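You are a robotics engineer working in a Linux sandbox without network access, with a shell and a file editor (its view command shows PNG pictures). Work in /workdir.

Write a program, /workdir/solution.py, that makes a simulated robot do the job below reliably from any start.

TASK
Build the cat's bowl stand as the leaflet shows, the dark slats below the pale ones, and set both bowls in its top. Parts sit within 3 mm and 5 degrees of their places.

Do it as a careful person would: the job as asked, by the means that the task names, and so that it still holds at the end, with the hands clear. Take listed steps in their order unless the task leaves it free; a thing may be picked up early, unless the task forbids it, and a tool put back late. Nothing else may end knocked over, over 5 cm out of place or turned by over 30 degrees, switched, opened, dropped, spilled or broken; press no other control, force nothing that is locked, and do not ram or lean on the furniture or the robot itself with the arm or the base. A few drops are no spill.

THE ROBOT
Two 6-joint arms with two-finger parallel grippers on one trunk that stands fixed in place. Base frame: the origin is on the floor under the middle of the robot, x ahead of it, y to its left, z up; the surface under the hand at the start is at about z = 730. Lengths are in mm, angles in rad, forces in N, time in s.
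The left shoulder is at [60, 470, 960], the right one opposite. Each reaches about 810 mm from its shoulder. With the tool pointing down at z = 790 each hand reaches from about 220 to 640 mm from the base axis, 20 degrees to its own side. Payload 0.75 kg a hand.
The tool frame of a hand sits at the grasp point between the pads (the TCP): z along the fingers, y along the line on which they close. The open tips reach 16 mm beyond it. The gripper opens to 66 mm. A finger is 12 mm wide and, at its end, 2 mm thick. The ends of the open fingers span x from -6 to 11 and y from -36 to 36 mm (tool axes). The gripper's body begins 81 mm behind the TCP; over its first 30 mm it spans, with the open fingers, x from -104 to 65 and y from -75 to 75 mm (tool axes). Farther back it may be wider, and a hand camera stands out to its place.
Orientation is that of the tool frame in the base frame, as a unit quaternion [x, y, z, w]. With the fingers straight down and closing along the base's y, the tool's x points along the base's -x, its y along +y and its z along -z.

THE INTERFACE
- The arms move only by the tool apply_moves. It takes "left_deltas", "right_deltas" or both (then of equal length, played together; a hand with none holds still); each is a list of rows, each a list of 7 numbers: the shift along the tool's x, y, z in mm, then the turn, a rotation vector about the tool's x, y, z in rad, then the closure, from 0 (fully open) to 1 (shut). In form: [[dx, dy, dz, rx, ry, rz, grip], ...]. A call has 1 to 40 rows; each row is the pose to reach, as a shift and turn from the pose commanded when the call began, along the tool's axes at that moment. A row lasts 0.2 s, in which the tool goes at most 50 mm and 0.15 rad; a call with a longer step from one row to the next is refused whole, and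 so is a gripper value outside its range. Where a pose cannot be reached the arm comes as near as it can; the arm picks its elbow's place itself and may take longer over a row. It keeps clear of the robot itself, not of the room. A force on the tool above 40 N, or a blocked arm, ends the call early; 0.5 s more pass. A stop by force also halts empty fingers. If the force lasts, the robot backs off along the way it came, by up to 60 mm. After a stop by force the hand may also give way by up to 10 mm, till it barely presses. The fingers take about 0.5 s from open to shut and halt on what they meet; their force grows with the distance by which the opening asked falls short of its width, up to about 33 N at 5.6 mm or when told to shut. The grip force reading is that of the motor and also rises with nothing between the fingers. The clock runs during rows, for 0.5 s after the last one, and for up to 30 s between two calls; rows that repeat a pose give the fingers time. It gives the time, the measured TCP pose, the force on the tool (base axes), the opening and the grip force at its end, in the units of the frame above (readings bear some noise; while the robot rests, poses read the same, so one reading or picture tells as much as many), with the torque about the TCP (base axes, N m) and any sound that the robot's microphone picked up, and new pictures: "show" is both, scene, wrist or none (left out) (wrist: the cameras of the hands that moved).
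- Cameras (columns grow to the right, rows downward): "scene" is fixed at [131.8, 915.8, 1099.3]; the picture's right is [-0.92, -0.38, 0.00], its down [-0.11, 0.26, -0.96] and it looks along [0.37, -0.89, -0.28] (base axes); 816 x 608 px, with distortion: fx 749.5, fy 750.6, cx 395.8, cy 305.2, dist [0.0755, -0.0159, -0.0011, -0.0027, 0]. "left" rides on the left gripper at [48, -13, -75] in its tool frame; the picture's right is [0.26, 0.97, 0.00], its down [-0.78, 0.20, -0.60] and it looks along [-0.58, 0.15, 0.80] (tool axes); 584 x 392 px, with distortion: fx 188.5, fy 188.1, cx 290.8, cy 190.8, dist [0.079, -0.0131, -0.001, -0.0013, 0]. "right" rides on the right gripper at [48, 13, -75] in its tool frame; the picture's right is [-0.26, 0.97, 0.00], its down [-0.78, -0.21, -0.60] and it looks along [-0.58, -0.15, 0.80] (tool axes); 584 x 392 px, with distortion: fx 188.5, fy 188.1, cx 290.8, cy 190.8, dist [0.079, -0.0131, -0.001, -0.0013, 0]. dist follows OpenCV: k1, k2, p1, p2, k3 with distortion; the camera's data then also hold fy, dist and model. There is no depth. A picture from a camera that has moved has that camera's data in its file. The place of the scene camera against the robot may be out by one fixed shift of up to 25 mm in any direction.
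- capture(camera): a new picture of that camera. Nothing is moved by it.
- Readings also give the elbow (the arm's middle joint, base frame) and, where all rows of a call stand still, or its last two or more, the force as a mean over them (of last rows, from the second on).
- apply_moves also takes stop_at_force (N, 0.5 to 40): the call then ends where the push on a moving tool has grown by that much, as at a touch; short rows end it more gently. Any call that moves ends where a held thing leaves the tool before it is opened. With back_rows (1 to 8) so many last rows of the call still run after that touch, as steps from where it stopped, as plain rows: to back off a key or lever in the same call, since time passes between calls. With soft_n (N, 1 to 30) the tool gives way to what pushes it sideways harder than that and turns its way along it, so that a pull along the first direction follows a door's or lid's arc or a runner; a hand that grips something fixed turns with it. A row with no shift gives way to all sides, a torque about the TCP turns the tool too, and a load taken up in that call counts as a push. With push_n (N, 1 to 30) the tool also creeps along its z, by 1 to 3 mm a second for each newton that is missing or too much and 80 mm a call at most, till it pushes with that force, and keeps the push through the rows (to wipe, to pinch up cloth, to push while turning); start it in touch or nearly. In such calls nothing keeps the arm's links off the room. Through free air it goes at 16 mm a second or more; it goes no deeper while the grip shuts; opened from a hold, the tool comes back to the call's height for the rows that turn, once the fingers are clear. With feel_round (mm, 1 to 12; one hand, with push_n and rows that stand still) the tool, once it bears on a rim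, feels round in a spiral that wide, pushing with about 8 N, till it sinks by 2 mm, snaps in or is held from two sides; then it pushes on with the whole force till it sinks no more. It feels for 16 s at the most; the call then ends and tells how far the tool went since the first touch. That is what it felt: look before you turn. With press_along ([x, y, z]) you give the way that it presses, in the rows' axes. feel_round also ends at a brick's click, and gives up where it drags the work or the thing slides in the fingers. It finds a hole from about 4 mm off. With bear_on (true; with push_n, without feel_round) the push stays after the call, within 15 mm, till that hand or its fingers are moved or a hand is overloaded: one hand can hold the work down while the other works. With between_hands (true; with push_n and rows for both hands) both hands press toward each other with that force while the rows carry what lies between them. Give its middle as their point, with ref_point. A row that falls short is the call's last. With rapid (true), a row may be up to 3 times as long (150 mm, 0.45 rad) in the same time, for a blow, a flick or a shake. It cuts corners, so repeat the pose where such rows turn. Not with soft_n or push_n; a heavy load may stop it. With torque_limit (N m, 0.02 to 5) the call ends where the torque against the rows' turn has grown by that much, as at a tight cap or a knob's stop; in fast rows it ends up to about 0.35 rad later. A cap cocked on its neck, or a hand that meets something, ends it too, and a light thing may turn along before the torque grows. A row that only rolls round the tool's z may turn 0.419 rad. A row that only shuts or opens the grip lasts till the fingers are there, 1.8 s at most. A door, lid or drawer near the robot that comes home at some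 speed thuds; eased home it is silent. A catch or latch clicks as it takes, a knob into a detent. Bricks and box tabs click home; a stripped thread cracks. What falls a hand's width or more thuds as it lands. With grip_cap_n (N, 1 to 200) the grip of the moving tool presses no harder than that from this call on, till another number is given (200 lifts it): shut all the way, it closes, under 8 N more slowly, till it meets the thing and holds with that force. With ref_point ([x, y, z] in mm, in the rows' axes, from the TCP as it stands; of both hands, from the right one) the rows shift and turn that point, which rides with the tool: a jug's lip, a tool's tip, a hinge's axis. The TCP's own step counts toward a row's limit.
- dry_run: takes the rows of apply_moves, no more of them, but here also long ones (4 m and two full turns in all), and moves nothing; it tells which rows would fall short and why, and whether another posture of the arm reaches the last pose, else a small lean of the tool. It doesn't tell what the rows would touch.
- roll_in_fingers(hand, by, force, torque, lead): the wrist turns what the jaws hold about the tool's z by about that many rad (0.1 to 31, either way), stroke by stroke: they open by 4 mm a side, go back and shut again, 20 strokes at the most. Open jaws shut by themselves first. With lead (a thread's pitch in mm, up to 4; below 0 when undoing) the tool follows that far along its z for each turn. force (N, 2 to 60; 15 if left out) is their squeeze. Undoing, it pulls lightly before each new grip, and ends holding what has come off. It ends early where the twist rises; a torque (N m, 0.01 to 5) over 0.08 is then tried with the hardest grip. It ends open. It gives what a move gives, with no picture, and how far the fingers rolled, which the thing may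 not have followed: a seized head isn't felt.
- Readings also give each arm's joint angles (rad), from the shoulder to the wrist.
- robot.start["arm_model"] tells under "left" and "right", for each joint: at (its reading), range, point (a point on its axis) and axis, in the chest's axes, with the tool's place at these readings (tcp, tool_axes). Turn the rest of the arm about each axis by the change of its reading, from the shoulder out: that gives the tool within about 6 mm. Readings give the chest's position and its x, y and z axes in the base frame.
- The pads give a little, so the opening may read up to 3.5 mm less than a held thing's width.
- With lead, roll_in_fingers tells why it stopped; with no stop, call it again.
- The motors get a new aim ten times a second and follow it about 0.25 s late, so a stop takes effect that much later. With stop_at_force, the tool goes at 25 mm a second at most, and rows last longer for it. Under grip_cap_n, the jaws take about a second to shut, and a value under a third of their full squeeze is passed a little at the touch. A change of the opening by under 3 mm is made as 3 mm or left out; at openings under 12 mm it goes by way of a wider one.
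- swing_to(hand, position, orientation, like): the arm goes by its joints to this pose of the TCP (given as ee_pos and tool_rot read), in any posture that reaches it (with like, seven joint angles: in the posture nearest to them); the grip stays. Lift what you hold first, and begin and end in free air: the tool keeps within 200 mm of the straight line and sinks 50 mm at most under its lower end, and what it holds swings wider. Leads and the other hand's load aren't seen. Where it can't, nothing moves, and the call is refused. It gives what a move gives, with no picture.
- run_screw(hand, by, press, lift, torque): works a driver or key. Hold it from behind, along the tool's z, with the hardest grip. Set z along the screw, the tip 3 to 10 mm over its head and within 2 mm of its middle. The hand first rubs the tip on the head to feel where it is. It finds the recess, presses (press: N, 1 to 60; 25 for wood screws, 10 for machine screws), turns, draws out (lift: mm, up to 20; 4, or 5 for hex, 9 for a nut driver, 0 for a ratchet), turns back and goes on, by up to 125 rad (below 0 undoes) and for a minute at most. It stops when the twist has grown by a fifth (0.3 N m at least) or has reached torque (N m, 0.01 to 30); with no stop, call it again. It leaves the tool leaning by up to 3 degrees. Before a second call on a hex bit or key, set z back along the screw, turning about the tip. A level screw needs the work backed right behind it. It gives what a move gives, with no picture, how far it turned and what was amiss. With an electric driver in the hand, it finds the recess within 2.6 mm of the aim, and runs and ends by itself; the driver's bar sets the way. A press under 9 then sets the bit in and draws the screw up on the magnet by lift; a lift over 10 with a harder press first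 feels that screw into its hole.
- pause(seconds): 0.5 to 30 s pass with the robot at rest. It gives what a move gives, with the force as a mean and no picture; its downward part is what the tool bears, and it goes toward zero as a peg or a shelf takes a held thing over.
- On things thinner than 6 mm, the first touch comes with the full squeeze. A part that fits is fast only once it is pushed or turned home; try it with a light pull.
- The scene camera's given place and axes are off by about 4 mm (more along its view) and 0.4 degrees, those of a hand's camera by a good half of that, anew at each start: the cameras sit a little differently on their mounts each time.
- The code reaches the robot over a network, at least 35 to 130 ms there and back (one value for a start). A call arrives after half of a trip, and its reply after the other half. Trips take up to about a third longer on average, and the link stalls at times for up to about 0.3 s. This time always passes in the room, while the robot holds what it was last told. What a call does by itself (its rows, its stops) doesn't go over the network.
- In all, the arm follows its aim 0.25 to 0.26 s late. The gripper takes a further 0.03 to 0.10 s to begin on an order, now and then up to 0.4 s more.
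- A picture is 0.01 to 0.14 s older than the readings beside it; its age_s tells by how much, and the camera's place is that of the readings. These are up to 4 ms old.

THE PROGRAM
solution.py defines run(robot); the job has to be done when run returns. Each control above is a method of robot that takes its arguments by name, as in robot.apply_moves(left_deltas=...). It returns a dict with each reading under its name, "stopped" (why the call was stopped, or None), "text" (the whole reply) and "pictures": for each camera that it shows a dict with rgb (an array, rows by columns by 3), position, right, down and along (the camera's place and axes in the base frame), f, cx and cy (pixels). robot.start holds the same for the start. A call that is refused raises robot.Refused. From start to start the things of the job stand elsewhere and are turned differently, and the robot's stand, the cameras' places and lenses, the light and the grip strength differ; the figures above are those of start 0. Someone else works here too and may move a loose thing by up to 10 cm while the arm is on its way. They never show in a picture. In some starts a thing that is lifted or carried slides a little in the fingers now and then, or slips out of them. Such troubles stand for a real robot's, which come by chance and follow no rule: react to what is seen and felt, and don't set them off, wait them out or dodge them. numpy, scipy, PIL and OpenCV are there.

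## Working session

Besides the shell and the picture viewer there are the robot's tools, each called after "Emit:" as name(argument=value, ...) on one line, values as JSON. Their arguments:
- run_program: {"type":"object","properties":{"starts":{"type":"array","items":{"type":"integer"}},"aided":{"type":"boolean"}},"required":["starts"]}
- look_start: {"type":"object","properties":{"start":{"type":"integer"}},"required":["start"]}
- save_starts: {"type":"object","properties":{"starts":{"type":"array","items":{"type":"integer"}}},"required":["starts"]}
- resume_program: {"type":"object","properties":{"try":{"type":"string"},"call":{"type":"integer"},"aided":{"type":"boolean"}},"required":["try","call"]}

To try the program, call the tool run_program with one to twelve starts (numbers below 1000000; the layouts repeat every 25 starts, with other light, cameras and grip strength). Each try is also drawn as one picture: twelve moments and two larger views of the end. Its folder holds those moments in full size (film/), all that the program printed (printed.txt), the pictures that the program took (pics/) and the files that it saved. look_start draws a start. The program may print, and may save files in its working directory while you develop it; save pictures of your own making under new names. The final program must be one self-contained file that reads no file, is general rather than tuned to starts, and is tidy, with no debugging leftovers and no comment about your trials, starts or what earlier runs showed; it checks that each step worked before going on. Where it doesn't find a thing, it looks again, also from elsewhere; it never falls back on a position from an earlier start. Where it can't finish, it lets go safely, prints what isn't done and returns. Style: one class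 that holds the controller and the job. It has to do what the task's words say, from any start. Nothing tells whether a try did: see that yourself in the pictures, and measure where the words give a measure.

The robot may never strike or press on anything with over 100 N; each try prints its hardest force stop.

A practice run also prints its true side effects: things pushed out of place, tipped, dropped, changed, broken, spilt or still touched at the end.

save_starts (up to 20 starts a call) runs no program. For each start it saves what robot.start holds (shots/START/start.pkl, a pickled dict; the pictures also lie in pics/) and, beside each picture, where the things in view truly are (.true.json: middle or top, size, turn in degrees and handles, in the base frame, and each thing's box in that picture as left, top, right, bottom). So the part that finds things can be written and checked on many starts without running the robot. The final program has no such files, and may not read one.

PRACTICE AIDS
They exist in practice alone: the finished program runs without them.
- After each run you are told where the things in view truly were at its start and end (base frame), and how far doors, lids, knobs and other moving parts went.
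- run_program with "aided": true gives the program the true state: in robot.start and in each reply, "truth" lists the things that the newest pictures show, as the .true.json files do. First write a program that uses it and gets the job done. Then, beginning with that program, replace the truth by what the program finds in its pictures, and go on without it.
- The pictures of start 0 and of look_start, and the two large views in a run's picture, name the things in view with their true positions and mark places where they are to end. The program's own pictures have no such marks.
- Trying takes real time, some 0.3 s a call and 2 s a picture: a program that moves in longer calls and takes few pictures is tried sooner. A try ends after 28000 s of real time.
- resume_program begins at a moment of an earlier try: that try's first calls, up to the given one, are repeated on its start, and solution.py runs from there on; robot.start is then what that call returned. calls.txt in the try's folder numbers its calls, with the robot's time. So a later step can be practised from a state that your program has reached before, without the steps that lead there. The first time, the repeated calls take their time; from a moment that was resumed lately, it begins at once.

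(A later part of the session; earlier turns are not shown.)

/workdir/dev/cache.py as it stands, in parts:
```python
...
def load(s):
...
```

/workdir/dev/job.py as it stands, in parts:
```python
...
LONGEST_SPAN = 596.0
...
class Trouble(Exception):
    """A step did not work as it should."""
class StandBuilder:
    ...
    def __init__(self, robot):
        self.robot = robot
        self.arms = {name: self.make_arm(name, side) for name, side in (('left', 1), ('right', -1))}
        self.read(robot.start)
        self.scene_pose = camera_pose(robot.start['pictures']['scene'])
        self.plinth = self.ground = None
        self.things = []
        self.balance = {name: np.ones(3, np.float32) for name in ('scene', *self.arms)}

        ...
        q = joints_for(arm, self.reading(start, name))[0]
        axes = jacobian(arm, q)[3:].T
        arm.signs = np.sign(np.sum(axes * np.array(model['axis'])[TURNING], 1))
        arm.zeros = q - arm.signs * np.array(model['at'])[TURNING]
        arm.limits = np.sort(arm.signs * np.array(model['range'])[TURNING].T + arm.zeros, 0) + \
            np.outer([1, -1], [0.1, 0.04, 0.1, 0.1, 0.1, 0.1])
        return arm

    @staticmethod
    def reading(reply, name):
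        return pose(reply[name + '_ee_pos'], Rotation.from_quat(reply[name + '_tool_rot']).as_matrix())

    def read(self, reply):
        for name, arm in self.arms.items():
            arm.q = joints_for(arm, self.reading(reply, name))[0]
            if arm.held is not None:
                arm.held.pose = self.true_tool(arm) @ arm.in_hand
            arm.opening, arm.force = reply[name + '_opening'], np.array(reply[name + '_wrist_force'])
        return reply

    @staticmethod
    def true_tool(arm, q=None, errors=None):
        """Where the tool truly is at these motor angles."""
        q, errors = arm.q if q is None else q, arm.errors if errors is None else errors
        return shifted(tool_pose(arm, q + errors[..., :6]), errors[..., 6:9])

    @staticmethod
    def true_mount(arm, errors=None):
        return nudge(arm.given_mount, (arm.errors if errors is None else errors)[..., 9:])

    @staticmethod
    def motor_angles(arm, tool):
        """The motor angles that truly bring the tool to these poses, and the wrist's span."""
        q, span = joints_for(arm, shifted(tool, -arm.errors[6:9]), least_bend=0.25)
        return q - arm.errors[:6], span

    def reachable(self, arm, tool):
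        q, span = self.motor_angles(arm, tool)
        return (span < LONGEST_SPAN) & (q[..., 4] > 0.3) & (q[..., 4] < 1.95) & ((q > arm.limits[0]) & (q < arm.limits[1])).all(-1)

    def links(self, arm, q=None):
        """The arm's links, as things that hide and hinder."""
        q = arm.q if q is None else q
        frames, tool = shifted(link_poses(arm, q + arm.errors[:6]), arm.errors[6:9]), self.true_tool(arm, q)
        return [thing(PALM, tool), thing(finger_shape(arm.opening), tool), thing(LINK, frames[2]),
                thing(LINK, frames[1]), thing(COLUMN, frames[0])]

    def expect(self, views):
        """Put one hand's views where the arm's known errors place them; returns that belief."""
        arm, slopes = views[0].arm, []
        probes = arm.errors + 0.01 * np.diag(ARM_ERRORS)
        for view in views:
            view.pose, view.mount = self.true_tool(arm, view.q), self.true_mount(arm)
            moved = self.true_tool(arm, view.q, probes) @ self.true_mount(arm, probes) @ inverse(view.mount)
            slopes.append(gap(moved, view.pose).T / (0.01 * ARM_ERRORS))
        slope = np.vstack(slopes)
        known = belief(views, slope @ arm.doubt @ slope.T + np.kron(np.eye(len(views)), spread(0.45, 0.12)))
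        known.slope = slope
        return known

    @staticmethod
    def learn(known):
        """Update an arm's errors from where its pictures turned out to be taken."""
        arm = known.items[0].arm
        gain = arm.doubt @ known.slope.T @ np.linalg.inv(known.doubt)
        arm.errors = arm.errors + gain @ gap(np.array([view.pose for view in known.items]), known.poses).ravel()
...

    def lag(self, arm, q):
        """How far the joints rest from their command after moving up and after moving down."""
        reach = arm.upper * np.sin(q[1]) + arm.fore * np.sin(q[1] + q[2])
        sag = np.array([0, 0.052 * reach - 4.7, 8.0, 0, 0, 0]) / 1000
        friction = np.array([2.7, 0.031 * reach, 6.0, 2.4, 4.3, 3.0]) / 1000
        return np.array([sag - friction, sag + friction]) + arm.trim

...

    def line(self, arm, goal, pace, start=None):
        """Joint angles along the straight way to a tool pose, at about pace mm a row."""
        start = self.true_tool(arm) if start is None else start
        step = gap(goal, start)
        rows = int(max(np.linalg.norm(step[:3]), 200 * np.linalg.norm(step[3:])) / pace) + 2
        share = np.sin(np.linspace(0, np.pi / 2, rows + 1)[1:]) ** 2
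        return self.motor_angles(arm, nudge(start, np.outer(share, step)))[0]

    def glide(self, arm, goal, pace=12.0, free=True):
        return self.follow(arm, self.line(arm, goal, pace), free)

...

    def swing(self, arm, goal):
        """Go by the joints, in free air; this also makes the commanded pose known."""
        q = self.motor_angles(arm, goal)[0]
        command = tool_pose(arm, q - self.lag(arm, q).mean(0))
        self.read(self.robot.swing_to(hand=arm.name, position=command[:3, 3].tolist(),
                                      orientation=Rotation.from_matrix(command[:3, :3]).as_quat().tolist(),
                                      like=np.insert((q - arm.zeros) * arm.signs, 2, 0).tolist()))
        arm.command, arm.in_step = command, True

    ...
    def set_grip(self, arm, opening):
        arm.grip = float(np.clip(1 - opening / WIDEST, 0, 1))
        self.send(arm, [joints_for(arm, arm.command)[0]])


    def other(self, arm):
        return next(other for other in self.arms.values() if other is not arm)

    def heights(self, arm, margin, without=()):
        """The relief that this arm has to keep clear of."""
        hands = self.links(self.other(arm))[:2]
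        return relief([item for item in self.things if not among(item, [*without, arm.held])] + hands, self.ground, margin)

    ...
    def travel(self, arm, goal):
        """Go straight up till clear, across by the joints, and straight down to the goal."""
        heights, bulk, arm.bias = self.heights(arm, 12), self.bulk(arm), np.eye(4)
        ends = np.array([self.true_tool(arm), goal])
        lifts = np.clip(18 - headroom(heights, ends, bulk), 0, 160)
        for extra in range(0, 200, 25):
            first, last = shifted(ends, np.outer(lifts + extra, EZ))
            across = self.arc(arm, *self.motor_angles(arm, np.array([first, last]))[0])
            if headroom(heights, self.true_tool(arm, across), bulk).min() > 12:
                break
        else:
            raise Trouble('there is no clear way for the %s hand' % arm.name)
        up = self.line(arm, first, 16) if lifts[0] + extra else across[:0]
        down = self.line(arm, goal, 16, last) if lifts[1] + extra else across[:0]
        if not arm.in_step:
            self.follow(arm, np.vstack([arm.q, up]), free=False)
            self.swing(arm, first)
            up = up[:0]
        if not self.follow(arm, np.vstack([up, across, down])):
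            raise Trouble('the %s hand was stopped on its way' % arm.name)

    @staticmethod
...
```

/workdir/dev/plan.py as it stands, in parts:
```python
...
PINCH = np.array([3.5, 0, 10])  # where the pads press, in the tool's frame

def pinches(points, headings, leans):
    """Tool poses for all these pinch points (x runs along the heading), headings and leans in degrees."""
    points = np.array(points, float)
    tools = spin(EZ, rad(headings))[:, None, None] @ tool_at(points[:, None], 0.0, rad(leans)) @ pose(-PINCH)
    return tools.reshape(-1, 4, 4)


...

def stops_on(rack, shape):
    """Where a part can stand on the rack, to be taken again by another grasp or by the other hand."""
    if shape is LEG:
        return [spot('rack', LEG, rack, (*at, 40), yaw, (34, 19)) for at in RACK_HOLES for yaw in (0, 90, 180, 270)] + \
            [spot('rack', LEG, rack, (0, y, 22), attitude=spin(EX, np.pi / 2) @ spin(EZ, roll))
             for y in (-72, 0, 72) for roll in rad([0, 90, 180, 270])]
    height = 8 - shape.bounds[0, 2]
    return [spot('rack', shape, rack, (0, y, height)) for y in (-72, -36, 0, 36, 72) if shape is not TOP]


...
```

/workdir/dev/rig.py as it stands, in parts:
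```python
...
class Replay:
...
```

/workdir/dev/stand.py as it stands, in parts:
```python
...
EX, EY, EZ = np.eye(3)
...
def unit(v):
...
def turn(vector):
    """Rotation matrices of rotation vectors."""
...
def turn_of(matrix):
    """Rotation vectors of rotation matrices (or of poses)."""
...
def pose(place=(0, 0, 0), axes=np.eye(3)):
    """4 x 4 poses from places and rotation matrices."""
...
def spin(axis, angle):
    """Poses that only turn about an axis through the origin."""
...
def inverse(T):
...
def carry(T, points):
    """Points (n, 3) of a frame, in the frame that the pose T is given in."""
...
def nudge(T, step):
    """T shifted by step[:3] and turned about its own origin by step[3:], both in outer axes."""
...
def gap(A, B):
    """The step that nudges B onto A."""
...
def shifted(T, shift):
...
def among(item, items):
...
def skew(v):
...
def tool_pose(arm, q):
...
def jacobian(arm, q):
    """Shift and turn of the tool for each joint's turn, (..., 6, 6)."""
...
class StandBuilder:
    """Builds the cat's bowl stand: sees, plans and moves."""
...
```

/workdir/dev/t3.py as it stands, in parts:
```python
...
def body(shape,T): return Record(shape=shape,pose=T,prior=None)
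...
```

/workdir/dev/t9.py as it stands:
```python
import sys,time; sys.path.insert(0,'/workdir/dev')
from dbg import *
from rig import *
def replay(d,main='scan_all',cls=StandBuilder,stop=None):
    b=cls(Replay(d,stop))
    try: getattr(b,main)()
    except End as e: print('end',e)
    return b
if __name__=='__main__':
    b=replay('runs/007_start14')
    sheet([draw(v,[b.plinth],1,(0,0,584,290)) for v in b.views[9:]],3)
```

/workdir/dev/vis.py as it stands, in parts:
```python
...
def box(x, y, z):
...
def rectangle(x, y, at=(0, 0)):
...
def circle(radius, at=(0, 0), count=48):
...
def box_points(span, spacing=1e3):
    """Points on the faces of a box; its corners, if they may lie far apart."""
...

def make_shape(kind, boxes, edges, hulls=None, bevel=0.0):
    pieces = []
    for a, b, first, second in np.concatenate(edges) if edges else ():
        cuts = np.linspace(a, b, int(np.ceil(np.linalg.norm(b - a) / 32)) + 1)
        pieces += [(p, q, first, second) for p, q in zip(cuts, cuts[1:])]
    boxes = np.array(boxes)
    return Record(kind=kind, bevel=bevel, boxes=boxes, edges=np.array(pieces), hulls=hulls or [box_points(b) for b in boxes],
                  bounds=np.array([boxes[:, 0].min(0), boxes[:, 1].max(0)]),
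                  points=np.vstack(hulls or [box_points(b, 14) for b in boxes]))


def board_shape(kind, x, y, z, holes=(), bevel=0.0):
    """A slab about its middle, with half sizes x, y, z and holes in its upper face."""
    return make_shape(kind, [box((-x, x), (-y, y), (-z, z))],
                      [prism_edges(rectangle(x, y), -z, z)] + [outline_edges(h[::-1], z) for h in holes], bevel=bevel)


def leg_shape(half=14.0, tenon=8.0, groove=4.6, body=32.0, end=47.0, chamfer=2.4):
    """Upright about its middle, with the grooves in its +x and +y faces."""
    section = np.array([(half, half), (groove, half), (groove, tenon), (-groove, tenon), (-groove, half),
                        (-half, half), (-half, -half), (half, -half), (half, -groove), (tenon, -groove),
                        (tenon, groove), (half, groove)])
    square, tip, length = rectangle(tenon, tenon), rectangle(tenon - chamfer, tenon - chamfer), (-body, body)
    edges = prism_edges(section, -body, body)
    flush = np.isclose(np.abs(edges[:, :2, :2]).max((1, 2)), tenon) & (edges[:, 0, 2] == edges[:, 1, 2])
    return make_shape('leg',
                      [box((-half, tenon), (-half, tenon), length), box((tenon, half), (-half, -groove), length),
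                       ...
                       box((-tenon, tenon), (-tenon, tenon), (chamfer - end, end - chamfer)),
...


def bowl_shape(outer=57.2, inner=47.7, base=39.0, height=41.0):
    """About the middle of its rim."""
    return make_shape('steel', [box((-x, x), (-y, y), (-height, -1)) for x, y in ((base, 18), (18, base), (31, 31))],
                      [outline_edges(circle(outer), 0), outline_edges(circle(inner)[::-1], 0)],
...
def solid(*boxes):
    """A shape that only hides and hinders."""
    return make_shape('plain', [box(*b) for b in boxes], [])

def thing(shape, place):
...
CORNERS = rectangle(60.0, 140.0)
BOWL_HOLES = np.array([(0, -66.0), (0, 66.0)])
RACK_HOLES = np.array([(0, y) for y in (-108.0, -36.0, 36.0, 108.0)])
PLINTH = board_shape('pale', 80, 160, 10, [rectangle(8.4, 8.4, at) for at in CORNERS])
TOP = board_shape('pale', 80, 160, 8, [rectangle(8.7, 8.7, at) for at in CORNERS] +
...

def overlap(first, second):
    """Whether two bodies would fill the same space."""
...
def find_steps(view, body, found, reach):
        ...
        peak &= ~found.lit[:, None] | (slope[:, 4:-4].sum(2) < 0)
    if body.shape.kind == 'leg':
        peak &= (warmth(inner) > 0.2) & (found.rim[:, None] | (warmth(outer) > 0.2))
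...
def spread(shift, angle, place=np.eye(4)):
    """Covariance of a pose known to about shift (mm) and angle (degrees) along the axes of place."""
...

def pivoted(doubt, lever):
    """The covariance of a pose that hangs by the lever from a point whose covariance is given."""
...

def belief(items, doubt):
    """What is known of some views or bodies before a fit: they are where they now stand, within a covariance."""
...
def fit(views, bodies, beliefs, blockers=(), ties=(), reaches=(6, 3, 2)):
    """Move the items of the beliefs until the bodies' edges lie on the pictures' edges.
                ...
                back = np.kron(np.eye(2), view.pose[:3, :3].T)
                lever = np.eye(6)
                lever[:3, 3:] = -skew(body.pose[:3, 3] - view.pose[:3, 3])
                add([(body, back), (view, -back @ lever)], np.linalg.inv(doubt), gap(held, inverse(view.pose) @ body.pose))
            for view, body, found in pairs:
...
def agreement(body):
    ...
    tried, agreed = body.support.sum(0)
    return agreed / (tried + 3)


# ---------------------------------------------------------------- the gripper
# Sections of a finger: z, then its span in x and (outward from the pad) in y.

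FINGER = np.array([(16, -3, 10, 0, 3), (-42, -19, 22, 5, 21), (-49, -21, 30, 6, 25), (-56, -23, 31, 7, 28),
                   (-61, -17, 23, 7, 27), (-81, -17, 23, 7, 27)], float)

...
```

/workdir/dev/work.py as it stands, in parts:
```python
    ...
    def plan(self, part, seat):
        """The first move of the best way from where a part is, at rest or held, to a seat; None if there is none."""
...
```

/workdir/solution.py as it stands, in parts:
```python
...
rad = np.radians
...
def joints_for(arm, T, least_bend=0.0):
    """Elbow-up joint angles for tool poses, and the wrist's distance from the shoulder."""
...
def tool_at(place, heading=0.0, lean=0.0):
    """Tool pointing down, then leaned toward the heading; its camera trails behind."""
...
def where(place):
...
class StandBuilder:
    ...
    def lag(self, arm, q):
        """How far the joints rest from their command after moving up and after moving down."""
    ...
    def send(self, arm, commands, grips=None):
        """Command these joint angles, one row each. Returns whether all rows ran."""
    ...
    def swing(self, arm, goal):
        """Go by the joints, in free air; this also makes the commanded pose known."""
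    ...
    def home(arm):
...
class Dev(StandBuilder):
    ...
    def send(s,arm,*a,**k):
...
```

```bash
cd /workdir/dev; cat > exp2.py <<'E'
def exp2(s):
    R=[]; rng=np.random.default_rng(1)
    for arm,goal in ((s.arms['left'],tool_at((590,165,960),-np.pi/2,rad(45))),(s.arms['right'],tool_at((480,-140,960),0.3,0.1))):
        s.swing(arm,s.home(arm)); s.swing(arm,goal); c0=joints_for(arm,arm.command)[0]; c=c0.copy()
        def call(tag,cs,sg):
            s.send(arm,cs); R.append((arm.name,tag,arm.q.copy(),np.array(cs[-1]),sg))
        for i in range(48):
            mode=i%3; sg=rng.choice([-1,1],6); amp=np.array([.012,.035,.022,.02,.02,.02])
            a,e=c0-sg*amp,c0+sg*amp*rng.uniform(.7,1,6); share=np.sin(np.linspace(0,np.pi/2,5)[1:])**2
            cs=[a,a,a]+list(a+np.outer(share,e-a)); back=np.zeros(6); back[1]=-sg[1]*0.009
            if mode==1: cs+=[e+back,e]
            if mode==2: cs+=[e+back,e,e+back,e]
            call('mode%d'%mode,cs,sg)
        for j,st in ((5,.0015),(0,.0004)):
            d=np.eye(6)[j]; call('pre',[c0-d*.04,c0-d*.04,c0-d*.02,c0],d)
            for i in range(18): call('ramp%d'%j,[c0+d*st*(i+1)],d)
        s.swing(arm,s.home(arm))
    pickle.dump(R,open('exp.pkl','wb'))
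Dev.exp2=exp2
E
python build.py dev exp2; cat exp2.py >> ../solution.py; cat > t19.py <<'E'
from t9 import *
R=pickle.load(open(sys.argv[1]+'/exp.pkl','rb'))
np.set_printoptions(precision=1,suppress=True,linewidth=220,formatter={'float':lambda x:'%5.1f'%x})
for n in ('left','right'):
    for t in dict.fromkeys(r[1] for r in R):
        X=[r for r in R if r[:2]==(n,t)]; lag=np.array([r[2]-r[3] for r in X])*1e3; sg=np.array([r[4] for r in X])
        if t.startswith('mode'):
            up=np.array([lag[sg[:,j]>0,j].mean() for j in range(6)]); dn=np.array([lag[sg[:,j]<0,j].mean() for j in range(6)])
            print(n,t,'up',up,'down',dn,'sd',(lag-np.where(sg>0,up,dn)).std(0))
        if t.startswith('ramp'): print(n,t,lag[:,int(t[-1])])
E
```

```text
(no output)
```

Emit:
run_program(starts=[7])

```text
start 7: the program ran to its end; ended at 313 s after 178 calls; force stops 0; side effects: none; picture: runs/011_start7/film.png
truly, at the start (base frame, mm): grooved leg middle [369.0, 122.0, 789.0], turned -60.0 degrees; grooved leg middle [355.0, 71.0, 789.0], turned -40.0 degrees; grooved leg middle [468.0, 94.0, 774.0], turned 180.0 degrees; grooved leg middle [355.0, -32.0, 789.0], turned -43.0 degrees; dark side slat middle [515.0, -138.0, 758.0], turned 0.0 degrees; dark side slat middle [515.0, -206.0, 758.0], turned 0.0 degrees; pale side slat middle [515.0, -172.0, 758.0], turned 0.0 degrees; pale side slat middle [515.0, -240.0, 758.0], turned 0.0 degrees; end panel middle [435.0, 480.0, 774.0], turned 0.0 degrees; end panel middle [575.0, 480.0, 774.0], turned 0.0 degrees; stand top middle [520.0, 360.0, 768.0], turned 0.0 degrees; cat bowl middle [404.0, -366.0, 763.0], turned 21.0 degrees; cat bowl middle [590.0, -323.0, 763.0], turned -90.0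 degrees; stand plinth middle [560.0, 62.0, 753.0], turned -90.0 degrees
truly, at the end (base frame, mm): grooved leg middle [369.0, 122.0, 789.0], turned -60.0 degrees; grooved leg middle [355.0, 71.0, 789.0], turned -40.0 degrees; grooved leg middle [468.0, 94.0, 774.0], turned 180.0 degrees; grooved leg middle [355.0, -32.0, 789.0], turned -43.0 degrees; dark side slat middle [515.0, -138.0, 758.0], turned 0.0 degrees; dark side slat middle [515.0, -206.0, 758.0], turned 0.0 degrees; pale side slat middle [515.0, -172.0, 758.0], turned 0.0 degrees; pale side slat middle [515.0, -240.0, 758.0], turned 0.0 degrees; end panel middle [435.0, 480.0, 774.0], turned 0.0 degrees; end panel middle [575.0, 480.0, 774.0], turned 0.0 degrees; stand top middle [520.0, 360.0, 768.0], turned 0.0 degrees; cat bowl middle [404.0, -366.0, 763.0], turned 21.0 degrees; cat bowl middle [590.0, -323.0, 763.0], turned -90.0 degrees; scrap tray middle [612.0, -450.0, 741.0], turned -90.0 degrees; clogged filter middle [695.0, -450.0, 747.0], turned -90.0 degrees
real 146 s
```

```bash
cd /workdir/dev; python t19.py ../runs/011_start7
```

```text
left mode0 up [ -2.2   7.3   4.2   1.3  -3.6  -1.2] down [  2.5  35.6  19.2   8.7   2.0   3.2] sd [  1.2   4.3   8.7   2.2   3.7   4.4]
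left mode1 up [ -3.3   3.9   7.4   2.5  -2.3   2.1] down [  2.4  38.3  15.4   7.3  -0.6  -0.6] sd [  1.3   2.5   4.1   2.3   3.5   3.4]
left mode2 up [ -2.1   5.7   9.4   2.9  -1.2   3.0] down [  2.5  40.0  14.0   6.0  -1.6   2.1] sd [  1.0   2.2   4.1   2.0   2.6   3.3]
left ramp5 [ -9.0  -9.3 -11.7 -12.1  -9.3  -7.6  -9.1 -10.8  -6.5  -6.0  -5.3  -5.8  -4.9  -6.7  -1.1  -2.2  -4.1   1.5]
left ramp0 [ -0.5  -0.1  -1.0  -1.4  -1.7  -1.5  -2.2  -2.7  -3.1  -2.8  -2.2  -1.2  -0.5  -0.9  -1.1  -1.5  -2.1  -2.2]
right mode0 up [ -2.3   6.3  -2.1  -3.8  -2.1  -2.7] down [  2.8  38.1  13.5   4.0   6.0   2.2] sd [  1.2   1.7   2.6   2.1   1.9   2.3]
right mode1 up [ -0.9   4.3   3.4  -3.0  -4.1  -0.0] down [  2.4  38.2  15.3   0.4   1.9   2.1] sd [  1.1   2.6   5.2   1.8   3.7   2.0]
right mode2 up [ -2.0   4.6   3.3  -1.1   3.9  -1.4] down [  2.0  38.1   9.5   0.6   0.9   0.7] sd [  1.2   2.5   3.5   1.8   3.3   2.1]
right ramp5 [ -4.0  -7.4  -9.8  -5.0  -6.5  -8.0  -9.0  -8.4  -2.0  -2.7  -4.2  -2.0  -3.2  -4.7  -7.8  -0.8  -2.5  -3.3]
right ramp0 [ -1.4  -1.8  -2.1  -2.5  -2.9  -3.3  -3.5  -3.8  -2.8  -2.1  -3.6  -2.4  -1.8  -2.0  -2.4  -2.7  -3.5  -3.1]
```

```bash
cd /workdir/dev; cat >> t19.py <<'E'
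b=StandBuilder(Replay(sys.argv[1]))
for n,a in b.arms.items():
    for t in ('mode0','mode1','mode2'):
        X=[r for r in R if r[:2]==(n,t)]; lag=np.array([r[2]-r[3] for r in X]); sg=np.array([r[4] for r in X])
        up=np.array([lag[sg[:,j]>0,j].mean() for j in range(6)]); dn=np.array([lag[sg[:,j]<0,j].mean() for j in range(6)])
        r=(lag-np.where(sg>0,up,dn))@jacobian(a,X[0][2]).T*np.r_[1,1,1,1e3,1e3,1e3]; print(n,t,np.round(r.std(0),2).tolist())
E
python t19.py ../runs/011_start7 | tail -6
```

```text
left mode0 [0.89, 0.62, 1.13, 1.66, 3.35, 2.03]
left mode1 [0.53, 0.51, 1.15, 2.1, 3.51, 2.24]
left mode2 [0.58, 0.55, 1.29, 1.88, 2.58, 1.93]
right mode0 [0.54, 0.64, 0.75, 2.22, 2.53, 2.25]
right mode1 [0.63, 0.78, 1.08, 2.01, 2.29, 1.97]
right mode2 [0.48, 0.51, 1.3, 1.7, 2.74, 2.28]
```

```bash
cd /workdir/dev; cp -r . /tmp/dev_backup_009 2>/dev/null
python - <<'E'
import re
def sub(f,a,b,n=1):
    s=open(f).read(); assert s.count(a)>=1,(f,a); open(f,'w').write(s.replace(a,b) if n==0 else s.replace(a,b,n))
def cut(f,a,b,new):
    s=open(f).read(); i=s.index(a); j=s.index(b,i) if b else len(s); open(f,'w').write(s[:i]+new+s[j:])

# ---- vis.py
sub('vis.py','def make_shape(kind, boxes','def make_shape(name, kind, boxes')
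sub('vis.py','return Record(kind=kind, bevel=bevel, boxes=boxes, edges=np.array(pieces), hulls=hulls or [box_points(b) for b in boxes],\n',
 'return Record(name=name, kind=kind, bevel=bevel, boxes=boxes, edges=np.array(pieces),\n                  hulls=hulls or [box_points(b) for b in boxes],\n')
sub('vis.py','def board_shape(kind,','def board_shape(name, kind,')
sub('vis.py','make_shape(kind, [box((-x','make_shape(name, kind, [box((-x')
sub('vis.py',"make_shape('leg',","make_shape('leg', 'orange',")
sub('vis.py',"make_shape('steel', [box((-x, x), (-y, y), (-height, -1)) for","make_shape('bowl', 'steel',\n                      [box((-x, x), (-y, y), (-height, -1)) for")
sub('vis.py',"make_shape('plain',","make_shape('link', 'plain',")
sub('vis.py',"body.shape.kind == 'leg'","body.shape.kind == 'orange'")
cut('vis.py','PLINTH = board_shape','def overlap','''PLINTH = board_shape('plinth', 'pale', 80, 160, 10, [rectangle(8.4, 8.4, at) for at in CORNERS])
TOP = board_shape('top', 'pale', 80, 160, 8,
                  [rectangle(8.7, 8.7, at) for at in CORNERS] + [circle(52.8, at) for at in BOWL_HOLES])
RACK = board_shape('rack', 'pale', 20, 135, 8, [rectangle(9.2, 9.2, at) for at in RACK_HOLES])
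LEG = leg_shape()
PALE_SLAT = board_shape('pale slat', 'pale', 4, 130.5, 16, bevel=1.2)
DARK_SLAT = board_shape('dark slat', 'dark', 4, 130.5, 16, bevel=1.5)
PANEL = board_shape('end panel', 'pale', 4, 50.5, 31.5, bevel=1.2)
BOWL = bowl_shape()
KIT = ((PLINTH, 1), (RACK, 1), (TOP, 1), (LEG, 4), (DARK_SLAT, 2), (PALE_SLAT, 2), (PANEL, 2), (BOWL, 2))
# How each may rest: the height of its upper face, its attitude, and how far its place and turn may be off.
UPRIGHT = np.eye(4)
RESTS = {'plinth': [(23, UPRIGHT, (4, 4, 0.5), (0.2, 0.2, 2))],
         'rack': [(16, UPRIGHT, (4, 4, 1), (0.3, 0.3, 2))],
         'top': [(34, UPRIGHT, (4, 4, 2), (1, 1, 2))],
         'pale slat': [(31, UPRIGHT, (2.5, 10, 1.5), (0.7, 1.5, 1.5))],
         'dark slat': [(31, UPRIGHT, (2.5, 10, 1.5), (0.7, 1.5, 1.5))],
         'end panel': [(62, UPRIGHT, (2.5, 5, 1.5), (1, 2, 3))],
         'bowl': [(41, UPRIGHT, (6, 6, 5), (10, 10, 0.1))]}


def resting_doubt(body):
    """How far a body that was found may be off, given that it rests on something."""
    if body.shape is LEG:
        return spread(3, 5)
    return spread(*RESTS[body.shape.name][0][2:], body.pose)


def doubt_of(body, distance):
    """The covariance of a body whose corners may be off by about this distance."""
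    half = np.ptp(body.shape.points, axis=0) / 2
    return spread(distance, np.degrees(distance / np.maximum(np.sqrt(half @ half - half ** 2), 35)), body.pose)


''')
cut('vis.py','def pivoted','def belief','''def leverage(lever):
    """The step of a pose that hangs by the lever from a point, for each step of that point."""
    slope = np.eye(6)
    slope[:3, 3:] = -skew(lever)
    return slope


''')
sub('vis.py','''                lever = np.eye(6)
                lever[:3, 3:] = -skew(body.pose[:3, 3] - view.pose[:3, 3])
''','''                lever = leverage(body.pose[:3, 3] - view.pose[:3, 3])
''')
sub('vis.py','''    return agreed / (tried + 3)
''','''    return agreed / (tried + 3)


def merit(body):
    """How much the pictures spoke for the body's pose in the last fit."""
    tried, agreed = body.support.sum(0)
    return agreed - 0.5 * tried
''')

# ---- plan.py
cut('plan.py','def pinches','def stops_on','''def pinches(points, headings, leans, roll=0):
    """Tool poses for all these pinch points (x runs along the heading), headings and leans, in degrees."""
    tools = pose(points)[:, None] @ spin(EX, rad(roll)) @ tool_at((0, 0, 0), 0.0, rad(leans)) @ pose(-PINCH)
    return (spin(EZ, rad(headings))[:, None, None] @ tools).reshape(-1, 4, 4)


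def handle(shape, grasps, width, twins, reach=np.inf):
    """Tell a shape its grasps, the fingers' gap, and the turns that leave it alike.

    A grasp costs more as it lies off the shape's middle line, by 1 at the reach.
    """
    pinch = carry(grasps, PINCH[None])[:, 0]
    shape.grasps, shape.width, shape.twins = grasps, width, np.array(twins)
    shape.grasp_cost = np.sum(pinch[:, :2] ** 2, 1) / reach ** 2 + 0.3 * (np.sum(pinch * grasps[:, :3, 2], 1) > -8)


HALF_TURNS = [np.eye(4), *spin(np.eye(3), np.pi)]
SLAT_GRASPS = pinches([(x, 0, 8) for x in range(-110, 111, 10)], [90, 270], range(-60, 61, 5))
handle(LEG, pinches([(x, 0, z) for x in (-9.5, -5, 0, 5, 9.5) for z in (-19, 0, 19)], [0, 90, 180, 270],
                    np.arange(-180, 180, 7.5)), 28.0, [np.eye(4), spin(unit([1, 1, 0]), np.pi)], 7)
handle(DARK_SLAT, SLAT_GRASPS, 8.0, HALF_TURNS, 70)
handle(PALE_SLAT, SLAT_GRASPS, 8.0, HALF_TURNS, 70)
handle(PANEL, pinches([(x, 0, 20) for x in range(-20, 21, 10)], [90, 270], range(-60, 61, 5)), 8.0, HALF_TURNS, 25)
handle(TOP, pinches([(0, 0, -2)], [0, 180], range(-45, 46, 3)), 29.0, HALF_TURNS)
# The outer finger slants from the bowl's flange to its wall; in any other grasp the bowl would swing.
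handle(BOWL, np.concatenate([pinches([(0, 47.2 * side, -8.4)], range(0, 360, 15), range(-30, 46, 5), -32 * side)
                             for side in (-1, 1)]), 9.0, spin(EZ, rad(np.arange(0, 360, 15))))


def squared(in_hand):
    """The nearest pose of a flat-faced part that lies flat between the pads."""
    across = in_hand[:3, :3] @ np.round(in_hand[1, :3])
    flat = pose(PINCH, turn(np.cross(across, EY))) @ pose(-PINCH) @ in_hand
    return shifted(flat, -flat[1, 3] * EY)


def spot(name, shape, base, at, yaw=0, entry=0.0, drop=0.0, attitude=UPRIGHT):
    """A place for a part on a base. The part meets its holes entry mm above it, and may be let go drop mm early."""
    return Record(name=name, shape=shape, base=base, local=pose(at) @ spin(EZ, rad(yaw)) @ attitude, entry=entry,
                  drop=drop, part=None)


def seats_on(plinth):
    """The leaflet's steps in their order; in each, the far seats come first."""
    rows, ends = (('far', 1), ('near', -1)), (('right', -1), ('left', 1))
    return [[spot(f'{row} {end} leg', LEG, plinth, (60 * x, 140 * y, 42), 180 * (y > 0) + 90 * (x != y), 15)
             for row, x in rows for end, y in ends],
            [spot(f'{row} dark slat', DARK_SLAT, plinth, (60 * x, 0, 26), 0, 64, 48) for row, x in rows],
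            [spot(f'{row} pale slat', PALE_SLAT, plinth, (60 * x, 0, 58), 0, 32, 20) for row, x in rows],
            [spot(f'{end} end panel', PANEL, plinth, (0, 140 * y, 41.5), 90, 64, 30) for end, y in ends],
            [spot('top', TOP, plinth, (0, 0, 82), 0, 15)],
            [spot(f'{end} bowl', BOWL, plinth, (0, 66 * y, 91.5), 0, 40, 30) for end, y in ends]]


''')
sub('plan.py','yaw, (34, 19)) for at','yaw, 15) for at')
open('plan.py','a').write('''

def misfit(part, place):
    """How far each of the part's corners is from where the place wants it."""
    corners = box_points(part.shape.bounds)
    return carry(part.pose, corners) - carry(where(place), corners)


def align(part, target):
    """Of the part's poses that look alike, take the one nearest to the target."""
    twins = part.pose @ part.shape.twins
    part.pose = twins[np.argmin(np.linalg.norm(gap(twins, target)[:, 3:], axis=1))]
''')

# ---- job.py
cut('job.py','    def lag(self','    def line(self','''    @staticmethod
    def lag(arm, q):
        """How far the joints rest from their command after moving up and after moving down."""
        reach = arm.upper * np.sin(q[1]) + arm.fore * np.sin(q[1] + q[2])
        levers = -jacobian(arm, q)[2]
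        sag = np.array([0, 0.052 * reach - 5.2, 6.5, 0.055 * levers[3], 0.02 * levers[4], 0])
        sag[1:3] += np.array([0.02, 0.04]) * (levers[1] - reach)
        friction = np.array([2.4, 0.03 * reach, 7.0, 3.5, 3.7, 2.8])
        return np.array([sag - friction, sag + friction]) / 1000 + arm.trim

    def send(self, arm, commands):
        """Command these joint angles, one row each."""
        poses = []
        for tool in tool_pose(arm, np.array(commands)):
            last = poses[-1] if poses else arm.command
            step = gap(tool, last)
            pieces = int(max(np.linalg.norm(step[:3]) / 48, np.linalg.norm(step[3:]) / 0.14)) + 1
            poses += [nudge(last, step * (k + 1) / pieces) for k in range(pieces)]
        for first in range(0, len(poses), 40):
            steps = inverse(arm.command) @ np.array(poses[first:first + 40])
            rows = np.column_stack([steps[:, :3, 3], turn_of(steps), np.full(len(steps), arm.grip)])
            reply = self.read(self.robot.apply_moves(**{arm.name + '_deltas': rows.tolist()}))
            arm.command = poses[first + len(rows) - 1]
            if reply['stopped']:
                arm.command = tool_pose(arm, arm.q - self.lag(arm, arm.q).mean(0))
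                arm.in_step = False
                raise Trouble(f'the {arm.name} hand was stopped: {reply["stopped"]}')

    def follow(self, arm, path, free=True):
        """Take the joints through these angles, leading each by its sag and friction; in free air, learn those."""
        command, last = joints_for(arm, arm.command)[0], arm.q
        up, down = self.lag(arm, last)
        slack = np.clip((last - command - up) / np.maximum(down - up, 1e-3), 0, 1)
        commands, still = [], np.ones(6, bool)
        for q in path:
            slack = np.clip(slack - (q - last) / 0.001, 0, 1)
            still &= np.abs(q - arm.q) < 2e-4
            up, down = self.lag(arm, q)
            commands.append(np.where(still, command, q - up - slack * (down - up)))
            last = q
        self.send(arm, commands)
        if free:
            miss = np.clip(arm.q - last, -0.012, 0.012) * ~still
            arm.trim += 0.45 * miss * np.array([(slack == 0) + 0.5 * (slack == 1), (slack == 1) + 0.5 * (slack == 0)])

    def relax(self, arm):
        """Stop pushing, without moving."""
        self.send(arm, [arm.q - self.lag(arm, arm.q).mean(0)])

''')
cut('job.py','    def glide(self','    def swing(self','''    def lower(self, arm, goal, way=EZ, free=True):
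        """Line up with the goal at once, then go straight in, against the way."""
        over = shifted(goal, 0.9 * (gap(self.true_tool(arm), goal)[:3] @ way) * way)
        self.follow(arm, np.vstack([self.line(arm, over, 12), self.line(arm, goal, 7, over)]), free)

    def withdraw(self, arm, shift):
        self.follow(arm, self.line(arm, shifted(self.true_tool(arm), shift), 12), free=False)

''')
sub('job.py','''        self.send(arm, [joints_for(arm, arm.command)[0]])


''','''        self.send(arm, [joints_for(arm, arm.command)[0]])

''')
sub('job.py','def heights(self, arm, margin, without=()):','def heights(self, arm, margin):')
sub('job.py','if not among(item, [*without, arm.held])]','if item is not arm.held]')
sub('job.py',"raise Trouble('there is no clear way for the %s hand' % arm.name)","raise Trouble(f'there is no clear way for the {arm.name} hand')")
sub('job.py','''        if not self.follow(arm, np.vstack([up, across, down])):
            raise Trouble('the %s hand was stopped on its way' % arm.name)
''','''        self.follow(arm, np.vstack([up, across, down]))
''')
sub('job.py','''        self.plinth = self.ground = None
        self.things = []
''','''        self.plinth, self.rack = thing(PLINTH, pose()), thing(RACK, pose())
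        self.steps = seats_on(self.plinth)
        self.site = self.ground = None
        self.things, self.rounds = [], 0
''')
cut('job.py','    def reachable(self','    def links(self','''    def reachable(self, arm, tool, stretch=0.0):
        """Whether the hand gets to these poses with some reserve, which stretch (mm) uses up."""
        q, span = self.motor_angles(arm, tool)
        within = (q > arm.limits[0] - stretch / 200) & (q < arm.limits[1] + stretch / 200)
        return (span < LONGEST_SPAN + stretch) & (np.abs(q[..., 4] - 1.125) < 0.825 + stretch / 50) & within.all(-1)

''')
E
grep -n "plinth.pose\|COUNT\|KIT" see.py find.py job.py work.py | cut -c1-150
```

```text
see.py:43:                         for row in inverse(self.plinth.pose)[:2])
see.py:51:            target = carry(self.plinth.pose, np.array([[x, arm.side * y, 0]]))[0]
find.py:5:        x, y = self.plinth.pose[:2, 3]
find.py:72:        for shapes in ((RACK, TOP), KIT, KIT):
find.py:74:                missing = COUNT[shape.name] - sum(body.shape is shape for body in self.things)
```

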